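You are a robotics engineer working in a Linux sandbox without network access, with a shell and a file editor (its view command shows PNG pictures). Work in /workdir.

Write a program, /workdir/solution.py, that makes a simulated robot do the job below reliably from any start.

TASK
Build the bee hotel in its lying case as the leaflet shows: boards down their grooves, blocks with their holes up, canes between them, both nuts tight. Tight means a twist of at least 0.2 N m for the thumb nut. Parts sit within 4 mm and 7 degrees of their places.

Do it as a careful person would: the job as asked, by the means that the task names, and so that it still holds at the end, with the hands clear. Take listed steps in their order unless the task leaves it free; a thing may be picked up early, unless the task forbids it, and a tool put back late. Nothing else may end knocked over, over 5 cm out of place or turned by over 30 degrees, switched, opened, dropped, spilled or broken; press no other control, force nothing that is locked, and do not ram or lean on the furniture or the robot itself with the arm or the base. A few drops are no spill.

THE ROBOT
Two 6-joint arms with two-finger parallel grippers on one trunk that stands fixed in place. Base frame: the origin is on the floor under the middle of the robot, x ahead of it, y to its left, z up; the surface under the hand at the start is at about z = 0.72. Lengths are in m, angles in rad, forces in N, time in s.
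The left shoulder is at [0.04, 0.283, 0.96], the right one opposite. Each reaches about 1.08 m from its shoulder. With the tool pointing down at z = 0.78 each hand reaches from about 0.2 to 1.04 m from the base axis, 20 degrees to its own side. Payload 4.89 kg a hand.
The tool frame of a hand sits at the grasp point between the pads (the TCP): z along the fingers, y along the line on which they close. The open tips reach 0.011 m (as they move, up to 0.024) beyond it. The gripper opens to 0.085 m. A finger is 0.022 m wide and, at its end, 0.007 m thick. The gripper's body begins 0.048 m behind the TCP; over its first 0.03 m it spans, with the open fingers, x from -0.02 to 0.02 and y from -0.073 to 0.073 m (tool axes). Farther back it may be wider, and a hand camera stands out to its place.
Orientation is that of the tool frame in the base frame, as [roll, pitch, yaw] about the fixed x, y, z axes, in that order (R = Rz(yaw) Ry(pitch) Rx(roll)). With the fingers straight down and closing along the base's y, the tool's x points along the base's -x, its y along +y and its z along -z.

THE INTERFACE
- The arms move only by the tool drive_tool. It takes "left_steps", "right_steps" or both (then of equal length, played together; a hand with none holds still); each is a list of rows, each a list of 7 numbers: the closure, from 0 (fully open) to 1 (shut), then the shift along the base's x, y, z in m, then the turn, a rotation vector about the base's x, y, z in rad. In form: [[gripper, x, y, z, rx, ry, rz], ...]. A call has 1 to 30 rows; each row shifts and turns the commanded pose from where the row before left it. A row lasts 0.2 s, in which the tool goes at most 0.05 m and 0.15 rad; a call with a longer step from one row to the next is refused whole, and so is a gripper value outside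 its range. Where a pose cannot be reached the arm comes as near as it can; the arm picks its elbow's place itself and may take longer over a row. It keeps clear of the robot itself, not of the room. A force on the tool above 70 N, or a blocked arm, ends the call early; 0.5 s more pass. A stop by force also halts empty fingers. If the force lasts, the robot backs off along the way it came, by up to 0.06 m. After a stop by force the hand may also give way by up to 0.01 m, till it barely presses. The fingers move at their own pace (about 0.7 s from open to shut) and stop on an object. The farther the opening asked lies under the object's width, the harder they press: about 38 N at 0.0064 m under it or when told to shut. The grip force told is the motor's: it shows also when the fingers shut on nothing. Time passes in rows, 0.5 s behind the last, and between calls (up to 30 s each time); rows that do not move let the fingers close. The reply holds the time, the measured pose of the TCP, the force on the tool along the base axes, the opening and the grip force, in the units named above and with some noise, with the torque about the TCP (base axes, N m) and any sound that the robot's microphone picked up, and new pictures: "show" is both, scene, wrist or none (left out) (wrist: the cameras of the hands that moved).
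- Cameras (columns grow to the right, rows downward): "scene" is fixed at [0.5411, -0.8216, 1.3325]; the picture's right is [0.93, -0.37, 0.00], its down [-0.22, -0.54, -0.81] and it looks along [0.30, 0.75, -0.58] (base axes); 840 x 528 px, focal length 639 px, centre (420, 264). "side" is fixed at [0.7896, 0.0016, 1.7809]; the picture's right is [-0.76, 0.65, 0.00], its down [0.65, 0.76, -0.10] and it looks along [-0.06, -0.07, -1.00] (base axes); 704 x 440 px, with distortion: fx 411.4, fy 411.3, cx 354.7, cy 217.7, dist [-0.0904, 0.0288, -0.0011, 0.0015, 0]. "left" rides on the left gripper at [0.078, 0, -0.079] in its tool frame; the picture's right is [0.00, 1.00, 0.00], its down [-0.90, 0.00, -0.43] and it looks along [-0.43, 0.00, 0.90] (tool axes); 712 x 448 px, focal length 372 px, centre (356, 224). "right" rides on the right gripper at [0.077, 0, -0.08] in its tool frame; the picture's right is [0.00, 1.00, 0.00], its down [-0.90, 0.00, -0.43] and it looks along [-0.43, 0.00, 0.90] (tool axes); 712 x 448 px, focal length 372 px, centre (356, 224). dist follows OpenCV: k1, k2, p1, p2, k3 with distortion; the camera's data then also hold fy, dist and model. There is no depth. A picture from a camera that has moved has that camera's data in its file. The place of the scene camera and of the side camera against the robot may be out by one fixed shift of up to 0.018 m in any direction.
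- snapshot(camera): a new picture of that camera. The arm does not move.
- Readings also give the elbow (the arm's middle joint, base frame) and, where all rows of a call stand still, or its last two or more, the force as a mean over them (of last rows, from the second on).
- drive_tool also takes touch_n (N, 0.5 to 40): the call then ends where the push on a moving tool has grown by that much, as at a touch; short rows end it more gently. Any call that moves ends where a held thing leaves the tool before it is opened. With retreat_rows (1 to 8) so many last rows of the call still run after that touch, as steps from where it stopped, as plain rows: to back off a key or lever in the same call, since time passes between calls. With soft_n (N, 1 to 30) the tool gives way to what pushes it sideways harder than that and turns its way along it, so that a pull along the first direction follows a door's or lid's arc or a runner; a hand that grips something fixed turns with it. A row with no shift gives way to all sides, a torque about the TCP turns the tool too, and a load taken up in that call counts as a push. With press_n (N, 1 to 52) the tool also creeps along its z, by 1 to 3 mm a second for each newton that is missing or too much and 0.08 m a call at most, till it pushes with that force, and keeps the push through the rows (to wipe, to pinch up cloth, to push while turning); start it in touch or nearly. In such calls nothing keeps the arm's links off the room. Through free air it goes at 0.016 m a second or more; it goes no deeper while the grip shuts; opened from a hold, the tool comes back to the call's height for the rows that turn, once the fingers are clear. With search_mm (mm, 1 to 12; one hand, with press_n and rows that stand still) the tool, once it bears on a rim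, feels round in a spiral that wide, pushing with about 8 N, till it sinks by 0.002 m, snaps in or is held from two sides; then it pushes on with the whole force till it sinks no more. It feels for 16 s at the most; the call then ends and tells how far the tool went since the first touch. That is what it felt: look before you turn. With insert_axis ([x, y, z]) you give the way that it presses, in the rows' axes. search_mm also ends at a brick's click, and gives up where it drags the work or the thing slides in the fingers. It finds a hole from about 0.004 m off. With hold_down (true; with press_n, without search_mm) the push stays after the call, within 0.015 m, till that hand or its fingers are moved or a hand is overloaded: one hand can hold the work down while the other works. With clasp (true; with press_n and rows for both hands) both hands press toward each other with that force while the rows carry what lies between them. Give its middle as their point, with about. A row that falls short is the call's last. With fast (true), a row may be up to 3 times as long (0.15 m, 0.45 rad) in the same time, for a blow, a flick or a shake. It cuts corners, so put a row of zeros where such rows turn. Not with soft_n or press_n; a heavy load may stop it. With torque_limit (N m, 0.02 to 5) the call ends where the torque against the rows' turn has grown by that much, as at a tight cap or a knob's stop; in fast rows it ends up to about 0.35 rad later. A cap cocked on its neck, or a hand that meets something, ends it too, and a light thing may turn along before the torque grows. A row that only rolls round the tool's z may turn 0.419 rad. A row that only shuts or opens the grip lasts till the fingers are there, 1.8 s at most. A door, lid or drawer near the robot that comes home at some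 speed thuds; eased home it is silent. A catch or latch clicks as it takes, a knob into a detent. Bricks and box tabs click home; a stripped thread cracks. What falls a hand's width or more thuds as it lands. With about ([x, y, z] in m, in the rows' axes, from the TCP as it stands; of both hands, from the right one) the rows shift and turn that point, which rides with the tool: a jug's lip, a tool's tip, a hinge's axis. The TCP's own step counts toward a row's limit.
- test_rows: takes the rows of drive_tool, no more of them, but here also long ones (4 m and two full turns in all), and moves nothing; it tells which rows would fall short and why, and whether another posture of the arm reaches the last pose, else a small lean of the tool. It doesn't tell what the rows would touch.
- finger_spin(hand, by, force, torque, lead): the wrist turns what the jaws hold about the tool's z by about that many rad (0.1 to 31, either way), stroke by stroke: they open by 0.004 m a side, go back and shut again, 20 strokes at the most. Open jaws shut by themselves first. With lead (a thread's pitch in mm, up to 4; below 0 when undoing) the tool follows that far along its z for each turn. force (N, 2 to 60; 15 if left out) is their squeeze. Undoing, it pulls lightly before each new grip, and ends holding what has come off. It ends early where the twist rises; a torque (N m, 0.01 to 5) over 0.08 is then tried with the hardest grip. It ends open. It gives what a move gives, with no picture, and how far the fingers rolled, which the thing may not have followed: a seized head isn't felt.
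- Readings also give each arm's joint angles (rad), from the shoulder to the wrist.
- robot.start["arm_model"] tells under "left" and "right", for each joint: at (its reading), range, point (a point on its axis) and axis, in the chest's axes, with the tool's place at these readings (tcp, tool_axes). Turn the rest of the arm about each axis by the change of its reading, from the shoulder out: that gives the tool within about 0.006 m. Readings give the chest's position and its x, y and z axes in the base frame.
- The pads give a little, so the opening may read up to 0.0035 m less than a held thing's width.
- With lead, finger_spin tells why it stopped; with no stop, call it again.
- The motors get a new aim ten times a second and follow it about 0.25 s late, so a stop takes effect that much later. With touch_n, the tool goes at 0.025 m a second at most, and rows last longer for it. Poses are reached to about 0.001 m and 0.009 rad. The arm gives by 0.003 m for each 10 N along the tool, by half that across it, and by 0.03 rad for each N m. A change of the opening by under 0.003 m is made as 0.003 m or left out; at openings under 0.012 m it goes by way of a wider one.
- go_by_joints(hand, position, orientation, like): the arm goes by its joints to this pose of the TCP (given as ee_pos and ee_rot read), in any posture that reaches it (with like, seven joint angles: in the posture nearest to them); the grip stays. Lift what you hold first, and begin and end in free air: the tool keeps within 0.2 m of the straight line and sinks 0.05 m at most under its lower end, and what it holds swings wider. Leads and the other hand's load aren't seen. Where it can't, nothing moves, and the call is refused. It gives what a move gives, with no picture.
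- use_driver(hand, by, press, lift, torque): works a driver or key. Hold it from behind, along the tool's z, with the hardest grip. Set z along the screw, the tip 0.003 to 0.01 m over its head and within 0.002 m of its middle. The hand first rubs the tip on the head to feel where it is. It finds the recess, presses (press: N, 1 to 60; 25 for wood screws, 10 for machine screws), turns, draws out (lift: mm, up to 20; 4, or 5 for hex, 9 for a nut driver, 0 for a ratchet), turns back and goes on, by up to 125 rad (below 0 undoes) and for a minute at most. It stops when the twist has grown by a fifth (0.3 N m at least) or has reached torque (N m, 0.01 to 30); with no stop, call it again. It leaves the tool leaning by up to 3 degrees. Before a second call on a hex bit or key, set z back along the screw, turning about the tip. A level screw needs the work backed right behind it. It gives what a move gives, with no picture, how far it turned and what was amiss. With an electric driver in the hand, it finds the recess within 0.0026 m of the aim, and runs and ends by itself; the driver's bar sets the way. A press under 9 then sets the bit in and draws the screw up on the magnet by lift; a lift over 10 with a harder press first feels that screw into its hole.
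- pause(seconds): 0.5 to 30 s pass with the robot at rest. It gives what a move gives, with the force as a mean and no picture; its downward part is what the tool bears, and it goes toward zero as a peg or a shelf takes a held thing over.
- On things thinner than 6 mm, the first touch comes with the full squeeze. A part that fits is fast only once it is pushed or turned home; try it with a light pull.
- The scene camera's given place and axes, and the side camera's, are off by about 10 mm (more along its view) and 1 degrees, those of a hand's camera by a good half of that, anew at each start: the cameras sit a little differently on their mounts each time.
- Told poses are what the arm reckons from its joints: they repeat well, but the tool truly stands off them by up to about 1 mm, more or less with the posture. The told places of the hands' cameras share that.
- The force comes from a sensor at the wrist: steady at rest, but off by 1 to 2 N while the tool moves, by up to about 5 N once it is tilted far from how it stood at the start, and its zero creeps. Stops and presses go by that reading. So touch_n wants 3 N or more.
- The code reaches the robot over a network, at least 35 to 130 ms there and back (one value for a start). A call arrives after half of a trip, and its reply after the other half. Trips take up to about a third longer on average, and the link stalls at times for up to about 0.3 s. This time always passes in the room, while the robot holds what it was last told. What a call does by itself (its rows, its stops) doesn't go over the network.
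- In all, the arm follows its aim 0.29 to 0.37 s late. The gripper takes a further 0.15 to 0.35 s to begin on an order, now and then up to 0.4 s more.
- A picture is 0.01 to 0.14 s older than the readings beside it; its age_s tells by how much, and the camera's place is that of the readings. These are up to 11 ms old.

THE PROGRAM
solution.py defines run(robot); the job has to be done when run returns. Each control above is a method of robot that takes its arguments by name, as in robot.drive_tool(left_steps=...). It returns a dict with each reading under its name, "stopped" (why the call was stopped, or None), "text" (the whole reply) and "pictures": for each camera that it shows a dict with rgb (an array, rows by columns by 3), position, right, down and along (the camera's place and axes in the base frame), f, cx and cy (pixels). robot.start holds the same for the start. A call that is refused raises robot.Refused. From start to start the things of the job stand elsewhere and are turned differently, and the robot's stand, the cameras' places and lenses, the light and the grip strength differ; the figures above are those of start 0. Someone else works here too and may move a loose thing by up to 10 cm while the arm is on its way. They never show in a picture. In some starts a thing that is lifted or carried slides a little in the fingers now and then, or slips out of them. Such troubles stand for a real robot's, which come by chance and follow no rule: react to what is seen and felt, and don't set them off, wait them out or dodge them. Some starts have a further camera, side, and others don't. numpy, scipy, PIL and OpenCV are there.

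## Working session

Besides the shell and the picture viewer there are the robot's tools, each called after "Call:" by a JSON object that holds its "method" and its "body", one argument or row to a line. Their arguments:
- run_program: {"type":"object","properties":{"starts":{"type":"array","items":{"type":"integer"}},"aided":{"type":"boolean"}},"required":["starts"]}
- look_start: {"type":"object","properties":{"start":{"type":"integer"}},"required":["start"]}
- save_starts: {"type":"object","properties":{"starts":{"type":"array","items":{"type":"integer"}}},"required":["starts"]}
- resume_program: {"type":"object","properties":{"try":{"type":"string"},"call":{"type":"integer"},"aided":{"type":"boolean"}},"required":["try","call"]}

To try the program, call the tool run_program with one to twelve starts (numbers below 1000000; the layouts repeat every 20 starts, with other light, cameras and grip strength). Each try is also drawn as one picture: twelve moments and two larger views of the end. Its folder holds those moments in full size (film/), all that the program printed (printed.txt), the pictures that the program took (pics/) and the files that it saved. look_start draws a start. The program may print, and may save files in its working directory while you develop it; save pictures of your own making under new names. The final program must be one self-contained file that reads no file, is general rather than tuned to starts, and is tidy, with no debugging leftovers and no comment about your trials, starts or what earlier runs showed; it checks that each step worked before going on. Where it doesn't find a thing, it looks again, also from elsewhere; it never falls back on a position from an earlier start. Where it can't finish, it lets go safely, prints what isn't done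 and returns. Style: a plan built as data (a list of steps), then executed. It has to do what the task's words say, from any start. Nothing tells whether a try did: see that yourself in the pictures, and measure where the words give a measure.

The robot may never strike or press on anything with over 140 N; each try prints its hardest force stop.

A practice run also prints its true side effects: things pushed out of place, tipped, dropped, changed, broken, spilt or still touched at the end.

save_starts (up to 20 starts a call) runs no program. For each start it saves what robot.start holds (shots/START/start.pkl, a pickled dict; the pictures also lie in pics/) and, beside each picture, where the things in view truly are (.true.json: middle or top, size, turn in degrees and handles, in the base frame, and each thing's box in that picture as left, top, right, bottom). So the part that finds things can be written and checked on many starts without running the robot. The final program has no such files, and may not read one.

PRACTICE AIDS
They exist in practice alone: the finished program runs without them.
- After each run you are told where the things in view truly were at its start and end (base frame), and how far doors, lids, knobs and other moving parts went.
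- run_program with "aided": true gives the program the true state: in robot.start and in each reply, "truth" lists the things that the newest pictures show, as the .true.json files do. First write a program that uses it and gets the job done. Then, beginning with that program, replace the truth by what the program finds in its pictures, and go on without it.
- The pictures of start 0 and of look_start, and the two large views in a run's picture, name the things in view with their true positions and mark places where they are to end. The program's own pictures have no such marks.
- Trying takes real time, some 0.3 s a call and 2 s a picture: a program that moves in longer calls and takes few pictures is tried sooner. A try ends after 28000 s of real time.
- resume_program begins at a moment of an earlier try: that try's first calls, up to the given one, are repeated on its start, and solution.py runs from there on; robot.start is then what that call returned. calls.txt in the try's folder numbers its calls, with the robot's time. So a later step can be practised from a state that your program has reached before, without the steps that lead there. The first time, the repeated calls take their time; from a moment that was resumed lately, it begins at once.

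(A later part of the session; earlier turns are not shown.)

```bash
cd /workdir && cat src/60_build.py src/90_plan.py
```

```text
# ------------------------------------------------------------------------------------------------
# The work
# ------------------------------------------------------------------------------------------------
LOOKOUTS = [       # x, y and yaw of the hand: for a first survey, and for further ones
    {"left": [(0.55, 0.18, 0), (0.78, 0.18, 0)],
     "right": [(0.55, -0.15, 0), (0.55, -0.45, 0), (0.8, -0.45, 0), (0.78, -0.15, 0)]},
    {"left": [(0.84, 0.24, 0), (0.84, 0.06, 0), (0.46, 0.06, 0), (0.62, 0.16, 0.9)],
     "right": [(0.84, -0.1, 0), (0.84, -0.3, 0), (0.84, -0.56, 0), (0.62, -0.52, -0.9), (0.46, -0.32, 0)]}]
CALIBRATION_VIEWS = [(2.4, 0.1, (0, 0)), (1.3, 0.06, (0.02, 0)), (0, 0.14, (0.05, 0.07)), (0, 0.05, (0.045, 0)),
                     (0, 0.14, (0.05, -0.07)), (-1.3, 0.06, (0.02, 0)), (-2.4, 0.1, (0.02, 0))]
THREAD, PITCH = 64.8, 0.001       # the level (mm) at which a nut's thread takes, and its pitch
TIGHT = 0.3                       # the twist to which the nuts are tightened, N m
SPINNING_LEVEL = 77.5             # the level (mm) at which the finger tips turn freely round a nut
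SEATED = 0.003                    # how high above its seat a part may be seen to stand
NUDGES = [(0, 0), (0, 0), (1.3, 0), (-1.3, 0), (0, 1.3), (0, -1.3)]     # mm, in the part's frame


class Trouble(Exception):
    """Something did not go as meant; the step is begun anew."""


class Hold:
    """A part in a hand. `in_hand` is its pose in the tool's frame, and `gripped` what that was at first."""

    def __init__(self, arm, kind, grip, in_hand):
        self.arm, self.kind, self.grip, self.in_hand, self.gripped = arm, kind, grip, in_hand, in_hand
        self.caught = False

    @property
    def thing(self):
        return Thing(self.kind, self.arm.pose @ self.in_hand)

    @property
    def lowest(self):
        return apply(self.thing.pose, self.kind.corners)[:, 2].min()

    def tool_for(self, pose):
        return pose @ inverse(self.in_hand)

    def turned(self):
        """This hold on a toppled part, as one on what it is after a quarter turn."""
        grip = self.grip._replace(hold=inverse(self.kind.to_better) @ self.grip.hold)
        return Hold(self.arm, self.kind.better, grip, self.in_hand @ self.kind.to_better)

    def fitted(self, view, in_hand, starts, reaches, slack=0.003):
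        """The part's best fitting pose in the tool's frame and its support, from some twists about the pads."""
        pads = view.tool @ frame(position=(0, 0, tip_reach(self.grip.width) - 0.004))
        spread = np.array([slack, 0.001, slack, 1e-5, 0.03, 1e-5])
        if not self.kind.period:          # of a round part one picture doesn't tell that much
            spread[[0, 3, 4]] = (1e-5, 0.01, 0.02) if self.kind is CANE else 1e-5

        def vary(pose, x):
            return pads @ twist(x) @ inverse(pads) @ pose

        poses = [vary(view.tool @ in_hand, np.array(x, float)) for x in starts]
        pose, support, _ = best_fit(self.kind.shape, poses, [view], (), reaches, vary, spread)
        return inverse(view.tool) @ pose, support

    def measure(self, view):
        """Brings `in_hand` up to date: the part may have slid between the pads, or swung where it caught."""
        still = [np.zeros(6)]
        pose, support = self.fitted(view, self.in_hand, still, (4, 3, 2))
        if self.caught and self.kind.period:
            swings = [(0, 0, 0, 0, swing, 0) for swing in np.linspace(-0.24, 0.24, 17)]
            pose, support = self.fitted(view, self.in_hand, swings, (3, 2, 2), 0.0002)
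        swings = (0, -0.07, 0.07, -0.2, 0.2) if self.kind.period else (0, -0.06, 0.06) if self.kind is CANE else (0,)
        slides = [(0, 0, z * MM, 0, swing, 0) for z in (0, 3, 6, 9, 13) for swing in swings]
        slid = self.fitted(view, self.gripped, slides, (6, 4, 2.5))[0]
        slid, slid_support = self.fitted(view, slid, still, (3, 2, 2))
        risen = (slid @ self.grip.hold)[2, 3] < (self.gripped @ self.grip.hold)[2, 3] - 0.0025
        if slid_support > support + (0.07 if self.kind is CANE or self.caught else 0.03) and not risen:
            pose, support = slid, slid_support
        if support > 0.5:
            self.in_hand = pose
        self.caught = False


class Builder:
    def __init__(self, robot):
        self.left, self.right = self.arms = Arm(robot, "left"), Arm(robot, "right")
        self.bench = Bench()
        self.chooser = Chooser(self.arms, self.bench)
        self.held = None
        self.troubles = Trouble, robot.Refused, ValueError, cv2.error

    # Moving about ----------------------------------------------------------------------------
    def go(self, arm, *targets, **options):
        if not self.feel(arm, *targets, **options):
            raise Trouble(f"the {arm.name} hand did not get there ({arm.stopped})")

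    def feel(self, arm, *targets, **options):
        """A move that may end at a touch. Returns whether it went all the way."""
        arrived = arm.move(*targets, **options)
        if "leant on" in arm.text:
            self.bench.sides[arm is self.left] -= 0.02 * arm.side
        if self.held and self.held.arm is arm and ("left the tool" in (arm.stopped or "")
                                                   or arm.gap < self.held.grip.width - 0.005):
            self.bench.lost, self.held = self.held.thing, None
            raise Trouble(f"the {self.bench.lost.kind.name} slipped from the fingers")
        return arrived

    def park(self, arm):
        parking = tool_pose(PARKING[arm.name])
        if np.linalg.norm(arm.aim[:3, 3] - parking[:3, 3]) > 0.01:
            self.go(arm, parking)

    def rise(self, arm):
        """Lifts the hand straight up, till it and what it holds are above everything."""
        lowest = self.held.lowest if self.held else arm.pose[2, 3] - 0.03
        height = self.bench.carry_height() - lowest
        if height > 0.002:
            self.go(arm, arm.within_reach(raised(arm.aim, min(height, 0.03))), step=0.008)
        if height > 0.032:
            self.go(arm, arm.within_reach(raised(arm.aim, height - 0.03)), step=0.03)

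    def visit(self, arm, pose):
        """Takes a picture from a pose, the other arm being out of the way."""
        self.park(self.left if arm is self.right else self.right)
        self.go(arm, pose, rest=3)
        return arm.look()

    # Looking ---------------------------------------------------------------------------------
    def scan(self, arm, lookouts):
        arm.opening = OPEN
        return [self.visit(arm, tool_pose((x, y, 1.0), yaw)) for x, y, yaw in lookouts[arm.name]]

    def get_bearings(self, _step):
        """Finds the case, calibrates both cameras on it, and then notes where the parts are."""
        bench, survey = self.bench, []
        for arm in self.right, self.left:
            views = self.scan(arm, LOOKOUTS[0])
            arm.camera.table_tone = table_tone(views)
            if not (bench.case or bench.find_case(views) or bench.find_case(self.scan(arm, LOOKOUTS[1]))):
                raise Trouble("the case is not to be seen")
            middle = apply(bench.case.pose, CASE_MIDDLE)
            close = [self.visit(arm, arm.viewpoint(middle, *how)) for how in CALIBRATION_VIEWS]
            bench.case.pose, support = calibrate(arm.camera, bench.case.pose, close)
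            if support < SURE:
                bench.case, arm.camera.mount = None, np.zeros(6)
                raise Trouble(f"the {arm.name} camera is not calibrated")
            bench.sides[arm is self.left] = table_side(views, arm.side)
            survey += views
        bench.take_stock(survey)
        for arm in self.right, self.left:
            if any(map(bench.missing, COUNTS)):
                bench.take_stock(self.scan(arm, LOOKOUTS[1]))
        for place in bench.hinted_places(3):
            self.look_around(place)

    def look_at(self, point):
        """Pictures of a place from up to three sides, one after the other."""
        for arm, pose in self.chooser.viewpoints(point)[:3]:
            arm.opening = OPEN
            yield self.visit(arm, pose)

    def look_around(self, place):
        return self.bench.review(list(self.look_at(place)), place)

    def likely_places(self, part):
        """Where to look for a part: where one got lost, then wherever pictures of the whole table hint at one."""
        bench = self.bench
        lost, bench.lost, bench.hints = bench.lost, None, []
        if lost:
            yield lost.position
            yield from bench.hinted_places(2)
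            yield apply(bench.case.pose, CASE_MIDDLE)
        kinds = [kind for kind in (part, *TOPPLED) if kind.part is part]
        for lookouts in LOOKOUTS[::-1]:
            for arm in self.arms[::-1]:
                bench.hints = [thing for view in self.scan(arm, lookouts) for kind in kinds
                               for thing in spot(kind, view, others=bench.solids()) if thing.quality > SURE]
                yield from bench.hinted_places(2)

    def search(self, part):
        for place in self.likely_places(part):
            if any(thing.kind.part is part for thing in self.look_around(place)):
                return
        raise Trouble(f"no {part.name} is to be seen")

    def see_case(self, arm):
        """A picture from where the hand is, by which the case's pose has been brought up to date."""
        view = arm.look()
        if self.held:
            self.held.measure(view)
        if not self.bench.track_case(view, [self.held.thing] if self.held else []):
            raise Trouble("the case is not to be seen")
        return view

    def find_case_again(self):
        bench = self.bench
        if not any(bench.track_case(view) for view in self.look_at(apply(bench.case.pose, CASE_MIDDLE))):
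            raise Trouble("the case is not to be seen")

    # Taking and putting down -----------------------------------------------------------------
    def grasp(self, choice):
        """Closes the fingers on a loose thing, after a look from above it and one from between the fingers."""
        arm, thing, grip, bench = choice.arm, choice.thing, choice.grip, self.bench
        thing.pose = choice.pick
        self.chooser.in_vain.append(thing.pose @ grip.hold)
        arm.opening = min(OPEN, grip.width + 0.03)
        hover = arm.within_reach(raised(thing.pose @ grip.hold, bench.carry_height() - thing.position[2]))
        if not bench.track(thing, self.visit(arm, hover)):
            raise Trouble(f"the {thing.kind.name} is not where it was")
        arm.opening = grip.width + 0.016
        self.go(arm, raised(thing.pose @ grip.hold, 0.028), step=0.02, rest=2)
        arm.trim()
        if not self.feel(arm, thing.pose @ grip.hold, step=0.005, rest=2, touch_n=5):
            bench.lose(thing)
            raise Trouble(f"the fingers do not get down around the {thing.kind.name}")
        for _ in range(3):
            if not bench.track(thing, arm.look()):
                raise Trouble(f"the {thing.kind.name} is not between the fingers")
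            error = inverse(arm.pose) @ thing.pose @ grip.hold
            if abs(error[1, 3]) < 0.0007 and abs(error[0, 3]) < 0.002 and abs(heading(error)) < 0.02:
                break
            self.go(arm, raised(thing.pose @ grip.hold, 0.005), thing.pose @ grip.hold, step=0.0025, rest=2)
        arm.set_fingers(max(0.0, grip.width - 0.009))
        if abs(arm.gap - grip.width + 0.0005) > 0.003:
            bench.lose(thing)
            raise Trouble(f"the fingers did not close on the {thing.kind.name}")
        error = inverse(arm.pose) @ thing.pose @ grip.hold
        slant = rotation_between(np.eye(4), error) * [0, 1, 0]
        self.held = Hold(arm, thing.kind, grip, frame(turn(slant), error[:3, 3] * [1, 0, 1]) @ inverse(grip.hold))
        bench.loose.remove(thing)
        self.chooser.in_vain.pop()
        if not arm.camera.centred and thing.kind not in (NUT, *TOPPLED):
            self.centre_camera()

    def centre_camera(self):
        """A part just gripped lies midway between the pads; the camera's sideways place is set by that."""
        held, camera = self.held, self.held.arm.camera
        starts = [(0, y * MM, 0, 0, 0, 0) for y in (0, -0.8, 0.8, -1.6, 1.6)]
        in_hand, support = held.fitted(held.arm.look(), held.in_hand, starts, (3, 2, 2))
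        if support > SURE:
            camera.mount[0] -= np.clip((in_hand @ held.grip.hold)[1, 3], -0.002, 0.002)
            camera.centred = True

    def let_go(self):
        arm, width, self.held = self.held.arm, self.held.grip.width, None
        arm.set_fingers(width + 0.006)
        self.rise(arm)

    def set_down(self, step=None, swing=0.0):
        """Stands the held part on a free place of the table, carrying it higher by the room it needs to swing."""
        held, arm = self.held, self.held.arm
        pose = self.chooser.free_place(arm, held.kind, held.grip, step)
        if pose is None:
            raise Trouble(f"there is no room to put the {held.kind.name} down")
        self.chooser.in_vain.append(pose @ held.grip.hold)
        over = held.tool_for(raised(pose, self.bench.carry_height() - TABLE))
        self.go(arm, *([raised(arm.aim, swing), raised(over, swing / 2)] if swing else []), over, rest=3)
        held.measure(arm.look())
        self.go(arm, held.tool_for(raised(pose, 0.012)), step=0.005, rest=1, touch_n=5)
        self.feel(arm, held.tool_for(raised(pose, -0.006)), step=0.0012, touch_n=3)
        self.chooser.in_vain.pop()
        self.bench.loose.append(Thing(held.kind, pose))
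        self.let_go()

    def draw_rack(self, step):
        """Draws the rack a little nearer by one of its boards."""
        bench = self.bench
        handle = self.chooser.to_lift([board for board in bench.in_rack() if board.kind is not step.kind])
        motion = None if handle.arm is None else self.chooser.rack_motion(step, handle)
        if motion is None:
            raise Trouble(f"the {step.label} is out of reach")
        self.grasp(handle)
        arm = handle.arm
        start = arm.aim
        arm.move(raised(start, 0.002), raised(motion @ start, 0.002), motion @ start, step=0.003, touch_n=12)
        motion = arm.pose @ inverse(start)
        bench.loose.append(handle.thing)
        for thing in bench.rack, *bench.in_rack():
            moved = motion @ thing.pose
            thing.pose = flat(*moved[:2, 3], heading(moved), thing.position[2])
        self.let_go()

    def turn_up(self, step):
        """Gives the toppled part in the hand a quarter turn toward upright, and puts it down so."""
        swing, self.held = self.held.kind.radius, self.held.turned()
        self.set_down(step, swing)
        if self.bench.loose[-1].kind is step.kind:      # whether it is the right way up has yet to be seen
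            self.bench.lose(self.bench.loose[-1])

    def fetch(self, step):
        """Takes up a part for a step. One that is toppled is first stood up, one out of reach brought nearer."""
        for _ in range(10):
            things = [thing for thing in self.bench.loose if thing.kind.part is step.kind]
            things = ([thing for thing in things if is_over(thing, self.bench.case)]
                      or [thing for thing in things if thing.kind is step.kind] or things)
            if self.bench.lost or not things:
                self.search((self.bench.lost or step).kind.part)
                continue
            move = self.chooser.next_move(step, things)
            choice = move if move.arm else self.chooser.to_lift(things)
            if choice.arm is None:
                self.draw_rack(step)
                continue
            self.grasp(choice)
            self.rise(choice.arm)
            if choice is not move:
                self.set_down(step)
            elif choice.thing.kind in TOPPLED:
                self.turn_up(step)
            else:
                return choice.place
        raise Trouble(f"no hand can bring the {step.label} to its place")

    # Building in -----------------------------------------------------------------------------
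    def goal(self, seat, level, nudge=(0, 0)):
        """The tool's pose with the held part over its seat, its foot at a level of the case (mm)."""
        over = seat @ flat(*np.multiply(nudge, MM), z=level * MM - seat[2, 3])
        return self.held.tool_for(self.bench.case.pose @ over)

    def level(self):
        return (inverse(self.bench.case.pose) @ self.held.thing.pose)[2, 3] / MM

    def lower(self, step, seat, nudge):
        """Lowers the held part past the rims, by feel. Returns whether it got far enough down to be let go."""
        arm = self.held.arm
        drop = min(0.013, self.chooser.drop_height(self.goal(seat, seat[2, 3] / MM), self.held.grip))
        bottom = THREAD if step.kind is NUT else (seat[2, 3] + drop) / MM
        deep = min(bottom + 12, step.rims[-1] - 2)
        for rim in step.rims:
            bearing = arm.force[2]
            way = self.goal(seat, rim + 2.5, nudge), self.goal(seat, max(rim - 4, bottom + 1.5), nudge)
            if not self.feel(arm, *way, step=0.0016, touch_n=5) or arm.force[2] > bearing + 4:
                return self.level() < deep
        if self.level() > bottom + 7:
            self.feel(arm, self.goal(seat, bottom + 4), step=0.004, touch_n=10)
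        for force in 5, 12:
            if self.level() < bottom + 12:
                self.feel(arm, self.goal(seat, bottom - 3 * (drop == 0)), step=0.0015, touch_n=force)
            if self.level() < bottom + 1.8:
                break
        return self.level() < deep

    def insert(self, step, seat):
        """Brings the held part to its seat, or a nut onto its stud, trying again beside where it catches."""
        arm, bench, rim = self.held.arm, self.bench, step.rims[0]
        self.chooser.in_vain.append(bench.case.pose @ seat @ self.held.grip.hold)
        self.go(arm, self.goal(seat, (bench.carry_height() - TABLE) / MM + 6), rest=3)
        self.see_case(arm)
        for nudge in NUDGES:
            if self.level() < rim + 13:
                self.go(arm, raised(arm.aim, (rim + 16 - self.level()) * MM), step=0.006)
            self.go(arm, self.goal(seat, rim + 13, nudge), step=0.006)
            self.go(arm, self.goal(seat, rim + 7, nudge), step=0.002, rest=3)
            self.see_case(arm)
            if self.lower(step, seat, nudge):
                self.chooser.in_vain.pop()
                bench.built[step.label] = Thing(step.kind, seat)
                return
            self.held.caught = True
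        raise Trouble(f"the {step.label} does not go in")

    def go_over(self, step, opening):
        """Brings an empty hand above a built part. Returns the arm and the tool's rotation."""
        arm, tool = self.chooser.at_seat(step)
        if arm is None:
            raise Trouble(f"the {step.label} is out of reach")
        arm.opening = opening
        self.bench.track_case(self.visit(arm, raised(tool, self.bench.carry_height() + 0.03 - tool[2, 3])))
        return arm, tool[:3, :3]

    def tips_over(self, step, rotation, opening, level):
        """The tool's pose with the finger tips over a part's seat, at a level of the case (mm)."""
        tips = apply(self.bench.case.pose, (*step.seat[:2, 3], level * MM))
        return frame(rotation, tips - tip_reach(opening) * rotation[:, 2])

    def press_home(self, step, height):
        """Presses on a built part with the shut fingers. Returns how far above its seat it is felt to stand."""
        arm, rotation = self.go_over(step, 0.0)
        top = (step.seat[2, 3] + step.kind.height) / MM
        self.feel(arm, self.tips_over(step, rotation, 0.0, top + min(height / MM, 20) + 8), step=0.005, touch_n=5)
        for force in 5, 15:
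            self.feel(arm, self.tips_over(step, rotation, 0.0, top - 5), step=0.002, touch_n=force)
        height = arm.pose[2, 3] - self.tips_over(step, rotation, 0.0, top)[2, 3]
        self.rise(arm)
        return height

    def inspect(self, step, arm):
        """How far a built part stands above its seat, by sight or in doubt by touch. A missing one is struck off."""
        bench = self.bench
        self.go(arm, rest=2)
        height = bench.height_of(step.label, self.see_case(arm))
        if height > SEATED:
            height = self.press_home(step, height)
        if height < -0.0035:
            bench.lost = Thing(step.kind, bench.case.pose @ bench.built.pop(step.label).pose)
            raise Trouble(f"the {step.label} is not in its place")
        return height

    def screw_down(self, step, arm, rotation):
        """Turns a nut that is on its stud till it is tight."""
        opening = 0.038
        for turns in 3, 3, 2, 2:
            arm.opening = opening
            target = self.tips_over(step, rotation, opening, SPINNING_LEVEL)
            self.go(arm, raised(target, 0.004), step=0.006, touch_n=5)
            self.go(arm, target, step=0.002, rest=2)
            if arm.spin(2 * np.pi * turns, TIGHT, PITCH):
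                self.rise(arm)
                return
            self.see_case(arm)
            rotation = arm.aim[:3, :3]
        self.rise(arm)
        self.inspect(step, arm)
        raise Trouble(f"the {step.label} does not get tight")

    def build_in(self, step):
        """Puts a part in its place and makes sure that it sits there."""
        if step.label in self.bench.built:
            arm, _ = self.go_over(step, OPEN)
        else:
            self.insert(step, self.fetch(step))
            arm = self.held.arm
            self.let_go()
        height = self.inspect(step, arm)
        if height > SEATED:
            part = self.bench.built.pop(step.label)
            self.bench.loose.append(Thing(step.kind, raised(self.bench.case.pose @ part.pose, height)))
            raise Trouble(f"the {step.label} does not go down")

    def screw_on(self, step):
        """Puts a nut on its stud, tightens it and makes sure that it is down."""
        if step.label in self.bench.built:
            arm, rotation = self.go_over(step, 0.038)
        else:
            self.insert(step, self.fetch(step))
            arm, self.held = self.held.arm, None
            arm.spin(2 * np.pi, TIGHT, PITCH)
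            self.see_case(arm)
            rotation = arm.aim[:3, :3]
        self.screw_down(step, arm, rotation)
        if self.inspect(step, arm) > SEATED:
            raise Trouble(f"the {step.label} is tight but not down")

    # Between the steps and after them --------------------------------------------------------
    def free_hands(self):
        """Puts down what is held and brings the hands above the work."""
        if self.held:
            self.rise(self.held.arm)
            self.set_down()
        for arm in self.arms:
            if arm.pose[2, 3] - 0.03 < self.bench.carry_height():
                arm.set_fingers(min(OPEN, arm.gap + 0.006))
                self.rise(arm)

    def recover(self):
        self.free_hands()
        if self.bench.case and not self.bench.case.quality:
            self.find_case_again()

    def leave_part(self):
        """Lowers a part that is still held onto whatever is under it, and lets go of it there."""
        if self.held:
            arm = self.held.arm
            self.feel(arm, raised(arm.aim, TABLE - 0.005 - self.held.lowest), step=0.003, touch_n=4)
            self.let_go()

    def withdraw(self):
        """Leaves the hands empty and clear of the work, whatever has happened."""
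        for action in self.free_hands, self.leave_part, *(partial(self.park, arm) for arm in self.arms):
            try:
                action()
            except self.troubles as trouble:
                print(f"withdrawing: {trouble}")


# ------------------------------------------------------------------------------------------------
# The plan
# ------------------------------------------------------------------------------------------------
# action: what does the step and checks it; seat: the part's pose in the case;
# rims: the levels (mm) of the edges that its foot has to get past; suits: which grips will do
Step = namedtuple("Step", "label action kind seat rims suits", defaults=[None] * 4)
ATTEMPTS = 7


def seat_at(x, y, z, yaw=0.0):
    return flat(x * MM, y * MM, yaw, z * MM)


def any_grip(grip):
    return True


def upright(grip):
    return grip.lean == 0


def across(grip):
    return grip.lean == 0 and grip.width > 0.045


PLAN = [
    Step("survey", Builder.get_bearings),
    Step("shelf", Builder.build_in, SHELF, seat_at(0, 85, FLOOR), [WALL], any_grip),
    Step("left divider", Builder.build_in, DIVIDER, seat_at(-30, 39.8, FLOOR, np.pi / 2), [WALL], any_grip),
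    Step("right divider", Builder.build_in, DIVIDER, seat_at(30, 39.8, FLOOR, np.pi / 2), [WALL], any_grip),
    Step("lower timber block", Builder.build_in, TIMBER, seat_at(-59.5, 19.6, FLOOR), [WALL], across),
    Step("upper timber block", Builder.build_in, TIMBER, seat_at(59.5, 59.1, FLOOR), [WALL], across),
    Step("upper clay block", Builder.build_in, CLAY, seat_at(-59.5, 59.1, FLOOR), [72, WALL], across),
    Step("lower clay block", Builder.build_in, CLAY, seat_at(59.5, 19.8, FLOOR), [72, WALL], across),
    Step("first cane", Builder.build_in, CANE, seat_at(-12.8, 13.2, FLOOR), [WALL], upright),
    Step("second cane", Builder.build_in, CANE, seat_at(-12.8, 65.8, FLOOR), [WALL], upright),
    Step("third cane", Builder.build_in, CANE, seat_at(12.8, 13.2, FLOOR), [74, WALL], upright),
    Step("fourth cane", Builder.build_in, CANE, seat_at(12.8, 65.8, FLOOR), [74, WALL], upright),
    Step("fifth cane", Builder.build_in, CANE, seat_at(-12.8, 39.5, FLOOR), [74, WALL], upright),
    Step("sixth cane", Builder.build_in, CANE, seat_at(12.8, 39.5, FLOOR), [74, WALL], upright),
    Step("gable", Builder.build_in, GABLE, seat_at(0, 110, POST), [STUD, WALL], upright),
    Step("left nut", Builder.screw_on, NUT, seat_at(-42, 110, POST + 8), [STUD], upright),
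    Step("right nut", Builder.screw_on, NUT, seat_at(42, 110, POST + 8), [STUD], upright),
]


def carry_out(builder, step):
    """Does a step, beginning it anew after any trouble. Returns whether it got done."""
    for _ in range(ATTEMPTS):
        try:
            builder.recover()
            step.action(builder, step)
            return True
        except builder.troubles as trouble:
            print(f"{step.label}: {trouble}")
    return False


def run(robot):
    builder, to_do = Builder(robot), list(PLAN)
    while to_do and carry_out(builder, to_do[0]):
        del to_do[0]
    builder.withdraw()
    print("Not done: " + ", ".join(step.label for step in to_do) if to_do else "The bee hotel is built.")
```

```bash
cd /workdir && cat src/20_vision.py src/25_match.py; cat dev/trace.py dev/x8.py dev/lg
```

```text
# ------------------------------------------------------------------------------------------------
# Pictures and the fitting of shapes to them
# ------------------------------------------------------------------------------------------------
def told_pose(picture):
    u, _, v = np.linalg.svd(np.c_[picture["right"], picture["down"], picture["along"]])
    return frame(u @ v, picture["position"])


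class Camera:
    """What is learnt about a hand camera: how far it sits off its told place, and the table's tone in it."""

    def __init__(self):
        self.mount, self.table_tone, self.to_tool = np.zeros(6), np.zeros(3, np.float32), np.eye(4)
        self.centred = False


class View:
    """One picture of a hand camera. Its tones are red over green, green over blue and brightness, as logs."""

    def __init__(self, picture, camera, gap):
        self.f = picture["f"]
        self.centre = np.array([picture["cx"], picture["cy"]]) - 0.5
        self.told = told_pose(picture)
        self.camera, self.tool, self.gap = camera, self.told @ camera.to_tool, gap
        red, green, blue = cv2.split(np.log(np.asarray(picture["rgb"], np.float32)[..., :3] + 20))
        self.tones = cv2.GaussianBlur(cv2.merge([red - green, green - blue, (red + green + blue) / 3]), (0, 0), 0.7)

    def pose(self, mount=None):
        return self.told @ twist(self.camera.mount if mount is None else mount)

    def project(self, points, camera=None):
        camera = self.pose() if camera is None else camera
        local = (points - camera[:3, 3]) @ camera[:3, :3]
        return local[..., :2] / np.maximum(local[..., 2:], 1e-3) * self.f + self.centre

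    def on_level(self, pixels, z):
        """Where the rays of these pixels meet the level z."""
        camera = self.pose()
        rays = (np.asarray(pixels, float) - self.centre) / self.f
        rays = rays @ camera[:3, :2].T + camera[:3, 2]
        return camera[:3, 3] + rays * (z - camera[2, 3]) / np.minimum(rays[..., 2:], -1e-3)

    def inside(self, pixels, border=3):
        height, width = self.tones.shape[:2]
        return ((pixels >= border) & (pixels < [width - border, height - border])).all(-1)

    def clear(self):
        """1 where the picture isn't taken up by the fingers, else 0."""
        mask = np.ones(self.tones.shape[:2], np.float32)
        eye = self.pose()
        for _, _, corners in finger_shape(round(self.gap, 3)).solids:
            corners = apply(self.tool, corners)
            if ((corners - eye[:3, 3]) @ eye[:3, 2]).min() > 0.005:
                cv2.fillConvexPoly(mask, cv2.convexHull(self.project(corners).astype(np.int32)), 0)
        return mask

    def sees(self, points, things):
        """Which points are in the picture and hidden neither by the things nor by the fingers."""
        eye = self.pose()[:3, 3]
        seen = self.inside(self.project(points))
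        for shape, pose in [*things, (finger_shape(round(self.gap, 3)), self.tool)]:
            if seen.any():
                back = inverse(pose)
                seen[seen] = ~shape.hides(apply(back, points[seen]), apply(back, eye))
        return seen

    def tones_at(self, pixels):
        """The tones at these pixels, against that of the table."""
        return sample(self.tones, pixels) - self.camera.table_tone


def sample(image, pixels):
    flat = pixels.reshape(-1, pixels.shape[-2], 2).astype(np.float32)
    values = cv2.remap(image, flat[..., 0], flat[..., 1], cv2.INTER_LINEAR, borderMode=cv2.BORDER_REPLICATE)
    return values.reshape(pixels.shape[:-1] + image.shape[2:])


class Edges:
    """The edges found in a picture near those that a shape would show at a pose."""

    def __init__(self, view, shape, pose, others, reach):
        points, tangents = shape.outline(apply(inverse(pose), view.pose()[:3, 3]))
        world = apply(pose, points)
        seen = view.sees(world, [(shape, pose), *others])
        self.view, self.points, self.share = view, points[seen], seen.sum() / shape.length
        pixels = view.project(world[seen])
        along = view.project(world[seen] + 1e-4 * tangents[seen] @ pose[:3, :3].T) - pixels
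        along /= np.linalg.norm(along, axis=1, keepdims=True) + 1e-9
        self.normals = along[:, ::-1] * [1, -1]
        self.strength, self.offsets, self.targets = np.zeros((3, len(pixels)))
        if not len(pixels):
            return
        steps = np.arange(-reach - 1, reach + 1.01, 0.5)
        across = pixels[:, None] + steps[:, None] * self.normals[:, None]
        profile = sum(sample(view.tones, across + k * along[:, None]) for k in (-1.2, 0, 1.2)) / 3
        slope = np.linalg.norm(profile[:, 2:] - profile[:, :-2], axis=2)
        before, middle, after = slope[:, :-2], slope[:, 1:-1], slope[:, 2:]
        peaks = np.where((middle >= before) & (middle > after), middle, 0)
        best = (np.sqrt(peaks) * np.exp(-0.5 * (steps[2:-2] / reach) ** 2)).argmax(1)
        at = np.arange(len(best)), best
        shift = 0.25 * (before[at] - after[at]) / np.minimum(before[at] - 2 * middle[at] + after[at], -1e-6)
        self.offsets = steps[2:-2][best] + np.clip(shift, -0.25, 0.25)
        self.targets = (pixels * self.normals).sum(1) + self.offsets
        self.strength = np.clip((peaks[at] - 0.009) / 0.035, 0, 1)

    def misfit(self, pose, mount=None):
        pixels = self.view.project(apply(pose, self.points), self.view.pose(mount))
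        return (pixels * self.normals).sum(1) - self.targets

    def support(self):
        """The share of the visible outline that lies on an edge of the picture."""
        if len(self.points) < 12:
            return 0.0
        return float(np.mean(self.strength * np.exp(-0.5 * (self.offsets / 1.0) ** 2)))


def robust_solve(misfit, x, weights, spread, scale):
    """Least squares that disregards outliers; `spread` is how far each unknown may be from zero."""
    x, spread = np.array(x, float), np.asarray(spread, float)
    for _ in range(3):
        residual = misfit(x)
        jacobian = np.stack([(misfit(x + 1e-5 * e) - residual) / 1e-5 for e in np.eye(len(x))], 1)
        weighted = jacobian.T * weights / (1 + (residual / scale) ** 2) ** 2
        normal = weighted @ jacobian + np.diag(spread ** -2.0)
        x -= np.linalg.solve(normal, weighted @ residual + x / spread ** 2)
    return x


def on_table(pose, x):
    """A pose shifted by x[0], x[1] and turned about the vertical by x[2]."""
    return frame(turn([0, 0, x[2]]) @ pose[:3, :3], pose[:3, 3] + [x[0], x[1], 0])


def freely(pose, x):
    return pose @ twist(x)


def fit(shape, pose, views, others=(), reaches=(6, 4, 2.5, 1.5), vary=on_table, spread=(0.02, 0.02, 0.5)):
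    """Moves a shape onto the edges of the pictures. Returns its pose, its support and the share seen."""
    x = np.zeros(len(spread))
    for reach in reaches:
        found = [Edges(view, shape, vary(pose, x), others, reach) for view in views]
        weights = np.concatenate([edges.strength for edges in found])
        if len(weights) < 12:
            return pose, 0.0, 0.0
        x = robust_solve(lambda y: np.concatenate([edges.misfit(vary(pose, y)) for edges in found]),
                         x, weights, spread, 0.6 * reach)
    found = [Edges(view, shape, vary(pose, x), others, 2) for view in views]
    shares = np.array([edges.share for edges in found])
    support = np.dot([edges.support() for edges in found], shares) / max(shares.sum(), 1e-6)
    return vary(pose, x), support, shares.max()


def best_fit(shape, poses, *how, **options):
    """The best supported of the fits that begin at these poses."""
    return max((fit(shape, pose, *how, **options) for pose in poses), key=lambda result: result[1])


def quality_of(thing):
    return thing.quality


def darkness(tones):
    return np.clip((-tones[..., 2] - 0.4) / 0.4, 0, 1)


class TopView:
    """A picture redrawn as seen from above at one height, with the direction of its edges."""

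    def __init__(self, view, z, step, centre=None, radius=0.0):
        height, width = view.tones.shape[:2]
        corners = view.on_level([(0, 0), (width, 0), (0, height), (width, height)], z)[:, :2]
        if centre is None:
            centre, radius = view.pose()[:2, 3], 0.42
        low = np.maximum(corners.min(0), np.array(centre[:2]) - radius)
        high = np.maximum(np.minimum(corners.max(0), np.array(centre[:2]) + radius), low + 4 * step)
        self.origin, self.step = low, step
        xs, ys = np.meshgrid(np.arange(low[0], high[0], step), np.arange(low[1], high[1], step))
        pixels = view.project(np.dstack([xs, ys, np.full_like(xs, z)]))
        self.valid = (view.inside(pixels) * sample(view.clear(), pixels)).astype(np.float32)
        self.tones = view.tones_at(pixels)
        smooth = cv2.GaussianBlur(self.tones, (0, 0), 0.6)
        dx, dy = (cv2.Sobel(smooth, cv2.CV_32F, k, 1 - k) / 8 for k in (1, 0))
        cos, sin = (dx * dx - dy * dy).sum(2), 2 * (dx * dy).sum(2)
        power = np.hypot(cos, sin) + 1e-9
        weight = np.clip((np.sqrt(power) - 0.007) / 0.03, 0, 1) * self.valid / power
        self.edges = [cos * weight, sin * weight]

    def mean_at(self, image, points, weights=1.0):
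        """For each cell, the mean of the image over a pattern of points laid around that cell."""
        cells = np.round(points[:, :2] / self.step).astype(int)
        low = np.minimum(cells.min(0), 0)
        kernel = np.zeros((np.maximum(cells.max(0), 0) - low + 1)[::-1], np.float32)
        np.add.at(kernel, tuple((cells - low).T[::-1]), weights / len(points))
        return cv2.filter2D(image, -1, kernel, anchor=tuple(map(int, -low)), borderType=cv2.BORDER_CONSTANT)

    def matches(self, kind, yaws, least):
        """Peaks (score, x, y, yaw) where a kind's contour meets edges, with the right tones inside."""
        points, tangents = kind.contour
        likeness = (kind.likeness(self.tones) * self.valid).astype(np.float32)
        dark = darkness(self.tones) * self.valid
        if likeness.sum() * self.step ** 2 < 1e-4:
            return []
        best, best_yaw = np.zeros((2,) + likeness.shape, np.float32)
        for yaw in yaws:
            spin = turn([0, 0, yaw]).T
            normal = 2 * (np.arctan2(tangents[:, 1], tangents[:, 0]) + yaw) + np.pi
            score = (self.mean_at(self.edges[0], points @ spin, np.cos(normal))
                     + self.mean_at(self.edges[1], points @ spin, np.sin(normal)))
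            score *= self.mean_at(likeness, kind.face @ spin)
            if len(kind.holes):
                score *= self.mean_at(dark, kind.holes @ spin)
            best_yaw[score > best] = yaw
            best = np.maximum(best, score)
        rows, columns = np.nonzero((best > least) & (best >= cv2.dilate(best, np.ones((9, 9)))))
        return sorted(((best[r, c], *(self.origin + np.array([c, r]) * self.step), best_yaw[r, c])
                       for r, c in zip(rows, columns)), reverse=True)


def tone_match(kind, pose, view, others=()):
    """How well the picture has the tones of a kind's upper face at a pose, from 0 to 1."""
    match = 1.0
    for points, test in (kind.face, kind.likeness), (kind.holes, darkness):
        world = apply(pose, points + 0.5 * MM * UP)
        world = world[view.sees(world, [(kind.shape, pose), *others])]
        if len(world):
            match *= test(view.tones_at(view.project(world))).mean()
    return match


def judge(kind, pose, views, others=(), **options):
    """Fits a thing to the pictures, starting at a pose. Its quality tells how sure it is that it is there."""
    pose, support, share = fit(kind.shape, pose, views, others, **options)
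    tones = max(tone_match(kind, pose, view, others) for view in views)
    return Thing(kind, pose, support * min(1.0, tones / 0.5) * min(1.0, share / 0.4))


def agreed(kind, pose, views, others):
    """A thing fitted to pictures from several sides, with the mean quality of those in which it is in sight."""
    views = [view for view in views if view.sees(apply(pose, kind.face), others).mean() > 0.6]
    if not views:
        return Thing(kind, pose, np.nan)
    poses = [fit(kind.shape, pose, views, others)[0]]
    if isinstance(kind, Toppled) and len(views) > 1:      # it may rest on something
        poses.append(fit(kind.shape, poses[0], views, others, vary=freely, spread=[0.01] * 3 + [0.1] * 3)[0])
    qualities = [np.mean([judge(kind, pose, [view], others, reaches=(3, 2, 1.5)).quality for view in views]) - doubt
                 for pose, doubt in zip(poses, (0.0, 0.06))]
    return Thing(kind, poses[np.argmax(qualities)], max(qualities) - 0.1 * (len(views) == 1))


def is_table(tones):
    return np.abs(tones[..., :2]).max(-1) < 0.09


def stands_free(thing, view, others):
    """How sure it is, by the table that shows around it, that a thing isn't a drawing or a part of another."""
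    points = np.c_[ring(thing.kind.radius + 0.012, 24), np.zeros(24)] + [*thing.position[:2], TABLE]
    points = points[view.sees(points, [thing.solid, *others])]
    return min(1.0, 0.4 + 1.5 * is_table(view.tones_at(view.project(points))).mean()) if len(points) > 3 else 1.0


def spot(kind, view, centre=None, radius=0.0, others=(), foot=None):
    """The things of a kind that a picture seems to show, the surest first."""
    step, z = 0.0016 if kind.radius < 0.06 else 0.0026, TABLE + (kind.feet[0] if foot is None else foot)
    top = TopView(view, z + np.median(kind.contour[0][:, 2]), step, centre, radius + kind.radius)
    yaws = np.arange(0, kind.period, 1.8 * step / kind.radius) if kind.period else [0.0]
    found = [max((judge(kind, flat(x, y, yaw, z) @ doubt, [view], others) for doubt in kind.doubts), key=quality_of)
             for _, x, y, yaw in top.matches(kind, yaws, 0.08)[:4 if kind.part is not kind else 10]]
    for thing in found if kind is NUT and z == TABLE else ():
        thing.quality *= stands_free(thing, view, others)
    return sorted(found, key=quality_of, reverse=True)




# ---- development trace
import pickle, time, traceback, sys
_LOG = open('log.txt', 'w'); _PICS = []; _S = {'calls': 0, 't': 0.0, 'b': None, 'states': []}
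def _w(*a):
    print(f"[{_S['calls']:4d} {_S['t']:6.1f}]", *a, file=_LOG, flush=True)
def _f(v, k=1000, n=1): return '(' + ' '.join(f'{x*k:.{n}f}' for x in v) + ')'
def _p(T): return _f(T[:3, 3]) + _f(Rotation.from_matrix(T[:3, :3]).as_rotvec(), 1000, 0)
def _more(rep): return ' / '.join(l for l in rep['text'].split('\n') if l and not l.startswith(('left_', 'right_', 'chest', 't:')) and 'joints allow' not in l).replace('the force on the tool changed by as much as was asked', 'TOUCH').replace("; the commanded pose now lies on the row's line, as far along as the tool got", '')
class _Robot:
    def __init__(s, r):
        s._r = r; s.start = dict(r.start); s.Refused = r.Refused; fake = dict(right=[1, 0, 0], down=[0, 1, 0], along=[0, 0, 1], position=[0, 0, 0])
        s.start['pictures'] = {'left': fake, 'right': fake, **(r.start.get('pictures') or {})}
    def __getattr__(s, n):
        def call(**k):
            _S['calls'] += 1
            rep = getattr(s._r, n)(**k); _S['t'] = rep.get('t', _S['t']); _S['truth'] = rep.get('truth') or _S.get('truth'); _S['rep'] = rep
            if n not in ('drive_tool', 'snapshot'):
                h = k.get('hand', 'right'); _w(n, k, _f(rep[h + '_ee_pos']), 'F', _f(rep[h + '_force'], 1), 'M', _f(rep[h + '_wrist_torque'], 1, 2), 'g', rep[h + '_finger_gap'], 'j6', rep[h + '_joint angles'][-1], '|', _more(rep))
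            elif n == 'drive_tool': _S['more'] = _more(rep)[:260]
            return rep
        return call
_drive = Arm.drive
def _drive2(s, poses, **o):
    ok = _drive(s, poses, **o); b = _S['b']; e = ''
    if b.held is not None and b.bench.case is not None: e = 'part ' + _p(inverse(b.bench.case.pose) @ b.held.thing.pose)
    _w(f'  {s.name[0]} n{len(poses)}', ' '.join(f'{k[:2]}{v}' for k, v in o.items()), _f(s.pose[:3, 3]), 'e', _f(s.pose[:3, 3] - poses[-1][:3, 3]), _f(rotation_between(poses[-1], s.pose), 1000, 0), 'F', _f(s.force, 1), 'Mz', f'{s.torque[2]:.2f}', f'g{s.gap*1e3:.1f}/{s.squeeze:.0f}', e, _S.get('more', ''))
    return ok
Arm.drive = _drive2
def _state(b):
    T = lambda t: t and (t.kind.name, t.pose)
    return dict(call=_S['calls'], case=b.bench.case and b.bench.case.pose, rack=b.bench.rack and b.bench.rack.pose, sides=b.bench.sides, loose=[T(t) for t in b.bench.loose], built={k: T(t) for k, t in b.bench.built.items()},
                held=b.held and (b.held.kind.name, b.held.in_hand, b.held.arm.name, tuple(b.held.grip)), cams={a.name: (a.camera.mount.copy(), a.camera.table_tone, a.camera.to_tool, a.opening) for a in b.arms})
_look = Arm.look
def _look2(s):
    v = _look(s); b = _S['b']
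    _PICS.append(dict(_state(b), hand=s.name, tool=s.pose, gap=s.gap, truth=_S.get('truth'), mount=s.camera.mount.copy(), tone=s.camera.table_tone, by=sys._getframe(1).f_code.co_name+'/'+sys._getframe(2).f_code.co_name))
    _w('  look', s.name); return v
Arm.look = _look2
_fitted = Hold.fitted
def _fitted2(s, *a):
    r = _fitted(s, *a); _S['sup'] = r[1]; return r
Hold.fitted = _fitted2
def _wrap(cls, name, say):
    if not hasattr(cls, name): return
    f = getattr(cls, name)
    def g(s, *a, **k):
        t0 = time.process_time()
        try: r = f(s, *a, **k)
        except Trouble as e:
            if not getattr(e, 'told', 0): _w('TROUBLE', name, e); e.told = 1; _S.setdefault('troubles', []).append(_S['calls'])
            raise
        m = say(s, r, *a)
        if m: _w(name, m, f'cpu {time.process_time()-t0:.1f}')
        return r
    setattr(cls, name, g)
_wrap(Builder, 'get_bearings', lambda s, r, *a: f'sides {_f(s.bench.sides)} mounts {_f(s.left.camera.mount)} {_f(s.right.camera.mount)} ' + ' '.join(f'{t.kind.name}{_f(t.position[:2],1000,0)}{t.quality:.2f}' for t in s.bench.loose))
_wrap(Builder, 'fetch', lambda s, r, step: f'==== {step.label}: {s.held.arm.name} lean {np.degrees(s.held.grip.lean):.0f}')
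_wrap(Builder, 'see_case', lambda s, r, *a: f'case q{s.bench.case.quality:.2f} {_p(s.bench.case.pose)}' + (f' hand q{_S.get('sup', 0):.2f} {_p(s.held.in_hand @ s.held.grip.hold)} part {_p(inverse(s.bench.case.pose) @ s.held.thing.pose)}' if s.held else ''))
_wrap(Bench, 'track', lambda s, r, t, v: f'{t.kind.name} {r} q{t.quality:.2f} {_p(t.pose)}')
_wrap(Bench, 'review', lambda s, r, v, p: f'{len(v)} views at {_f(p[:2],1000,0)}: ' + ' '.join(f'{t.kind.name}{_f(t.position,1000,0)}{t.quality:.2f}' for t in r) + ' hints ' + ' '.join(f'{t.kind.name}{_f(t.position[:2],1000,0)}{t.quality:.2f}' for t in s.hints if s.could_be(t))[:150])
_wrap(Builder, 'turn_up', lambda s, r, *a: 'done')
_wrap(Bench, 'height_of', lambda s, r, l, *a: f'{l} {r*1e3:.1f}')
for _n in ('set_down', 'draw_rack', 'search', 'press_home', 'find_case_again'): _wrap(Builder, _n, lambda s, r, *a: f'done {r}')
for _n in ('grasp', 'insert', 'build_in', 'recover', 'screw_on'): _wrap(Builder, _n, lambda *a: '')
PLAN[:] = [s._replace(action=getattr(Builder, s.action.__name__)) for s in PLAN]
_init = Builder.__init__
def _init2(s, *a): _S['b'] = s; _init(s, *a)
Builder.__init__ = _init2
def _restore(b, m):
    K = {k.name: k for k in globals().values() if isinstance(k, Kind)}; K.update({k.name: k for k in TOPPLED}); n = b.bench; T = lambda t: Thing(K[t[0]], t[1])
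    n.case, n.rack, n.sides, n.loose, n.built = Thing(CASE, m['case']), Thing(RACK, m['rack']), m['sides'], [T(t) for t in m['loose']], {k: T(t) for k, t in m['built'].items()}
    n.rack_home = m['rack']
    for a in b.arms: a.camera.mount, a.camera.table_tone, a.camera.to_tool, a.opening = m['cams'][a.name]
    if m['held']: b.held = Hold(getattr(b, m['held'][2]), K[m['held'][0]], Grip(*m['held'][3]), m['held'][1])
    _S['calls'] = m['call']
_run = run
def run(robot):
    try: _run(_Robot(robot))
    except SystemExit: pass
    except Exception: _w(traceback.format_exc()); print(traceback.format_exc()[-600:])
    pickle.dump(_PICS, open('views.pkl', 'wb')); print('troubles', _S.get('troubles'), 'built', len(_S['b'].bench.built))

# ---- injected drops over the case
_insert = Builder.insert
def _insert2(s, step, seat):
    if 'rng' not in _S:
        r = _S['rng'] = np.random.default_rng(int(abs(s.bench.case.position[0]) * 1e7))
        _S['victims'] = {'left nut', 'right nut'} | set(r.choice([x.label for x in PLAN[4:15]], r.choice([0, 1, 1]), False))
    if step.label in _S['victims']:
        _S['victims'].remove(step.label); arm, r = s.held.arm, _S['rng']
        way = arm.between(arm.aim, s.goal(seat, (s.bench.carry_height() - TABLE) / MM + 6), 0.04, 0.135)
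        far = r.uniform(0.03, 0.16); k = max([0] + [i for i, p in enumerate(way) if np.linalg.norm(p[:3, 3] - way[-1][:3, 3]) > far])
        ps = [arm.aim, *way, way[-1], way[-1]]; w = s.held.grip.width
        rows = [[1 - (arm.opening if i < k else w + .01) / OPEN, *map(float, b[:3, 3] - a[:3, 3]), *map(float, rotation_between(a, b))] for i, (a, b) in enumerate(zip(ps, ps[1:]))]
        for i in range(0, len(rows), 30): arm.read(arm.robot.drive_tool(**{arm.name + '_steps': rows[i:i + 30]}))
        arm.opening = w + .01; s.bench.lost, s.held = s.held.thing, None
        _w('DROP', step.label, _f(s.bench.lost.position, 1000, 0)); raise Trouble('dropped')
    return _insert(s, step, seat)
Builder.insert = _insert2
_review = Bench.review
def _review2(s, v, p):
    r = _review(s, v, p); c = inverse(s.case.pose)
    _w('TRUTH', [(t['name'][-6:], *[round(x * 1e3) for x in t['centre']], t['tilt']) for t in _S.get('truth') or [] if t['name'].endswith('nut') or t['name'].split()[-1] in ('cane', 'block', 'divider', 'shelf', 'gable') and (3 < t['tilt'] < 177 or t['centre'][2] > .765)]); return r
Bench.review = _review2
#!/bin/bash
# lg RUN START FROM TO [width]
awk -F'[][]' -v a=$3 -v b=$4 '{split($2,x," "); if (x[1]>=a && x[1]<=b) print}' /workdir/runs/$1_start$2/log.txt | sed -E 's/stopped in row ([0-9]+) \((left|right) hand\):/@\1/; s/; the commanded pose is now the measured one//; s/ cpu [0-9.]+$//; s/^\[ */[/; s/  +/ /g' | grep -v " look " | cut -c1-${5:-190}
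```

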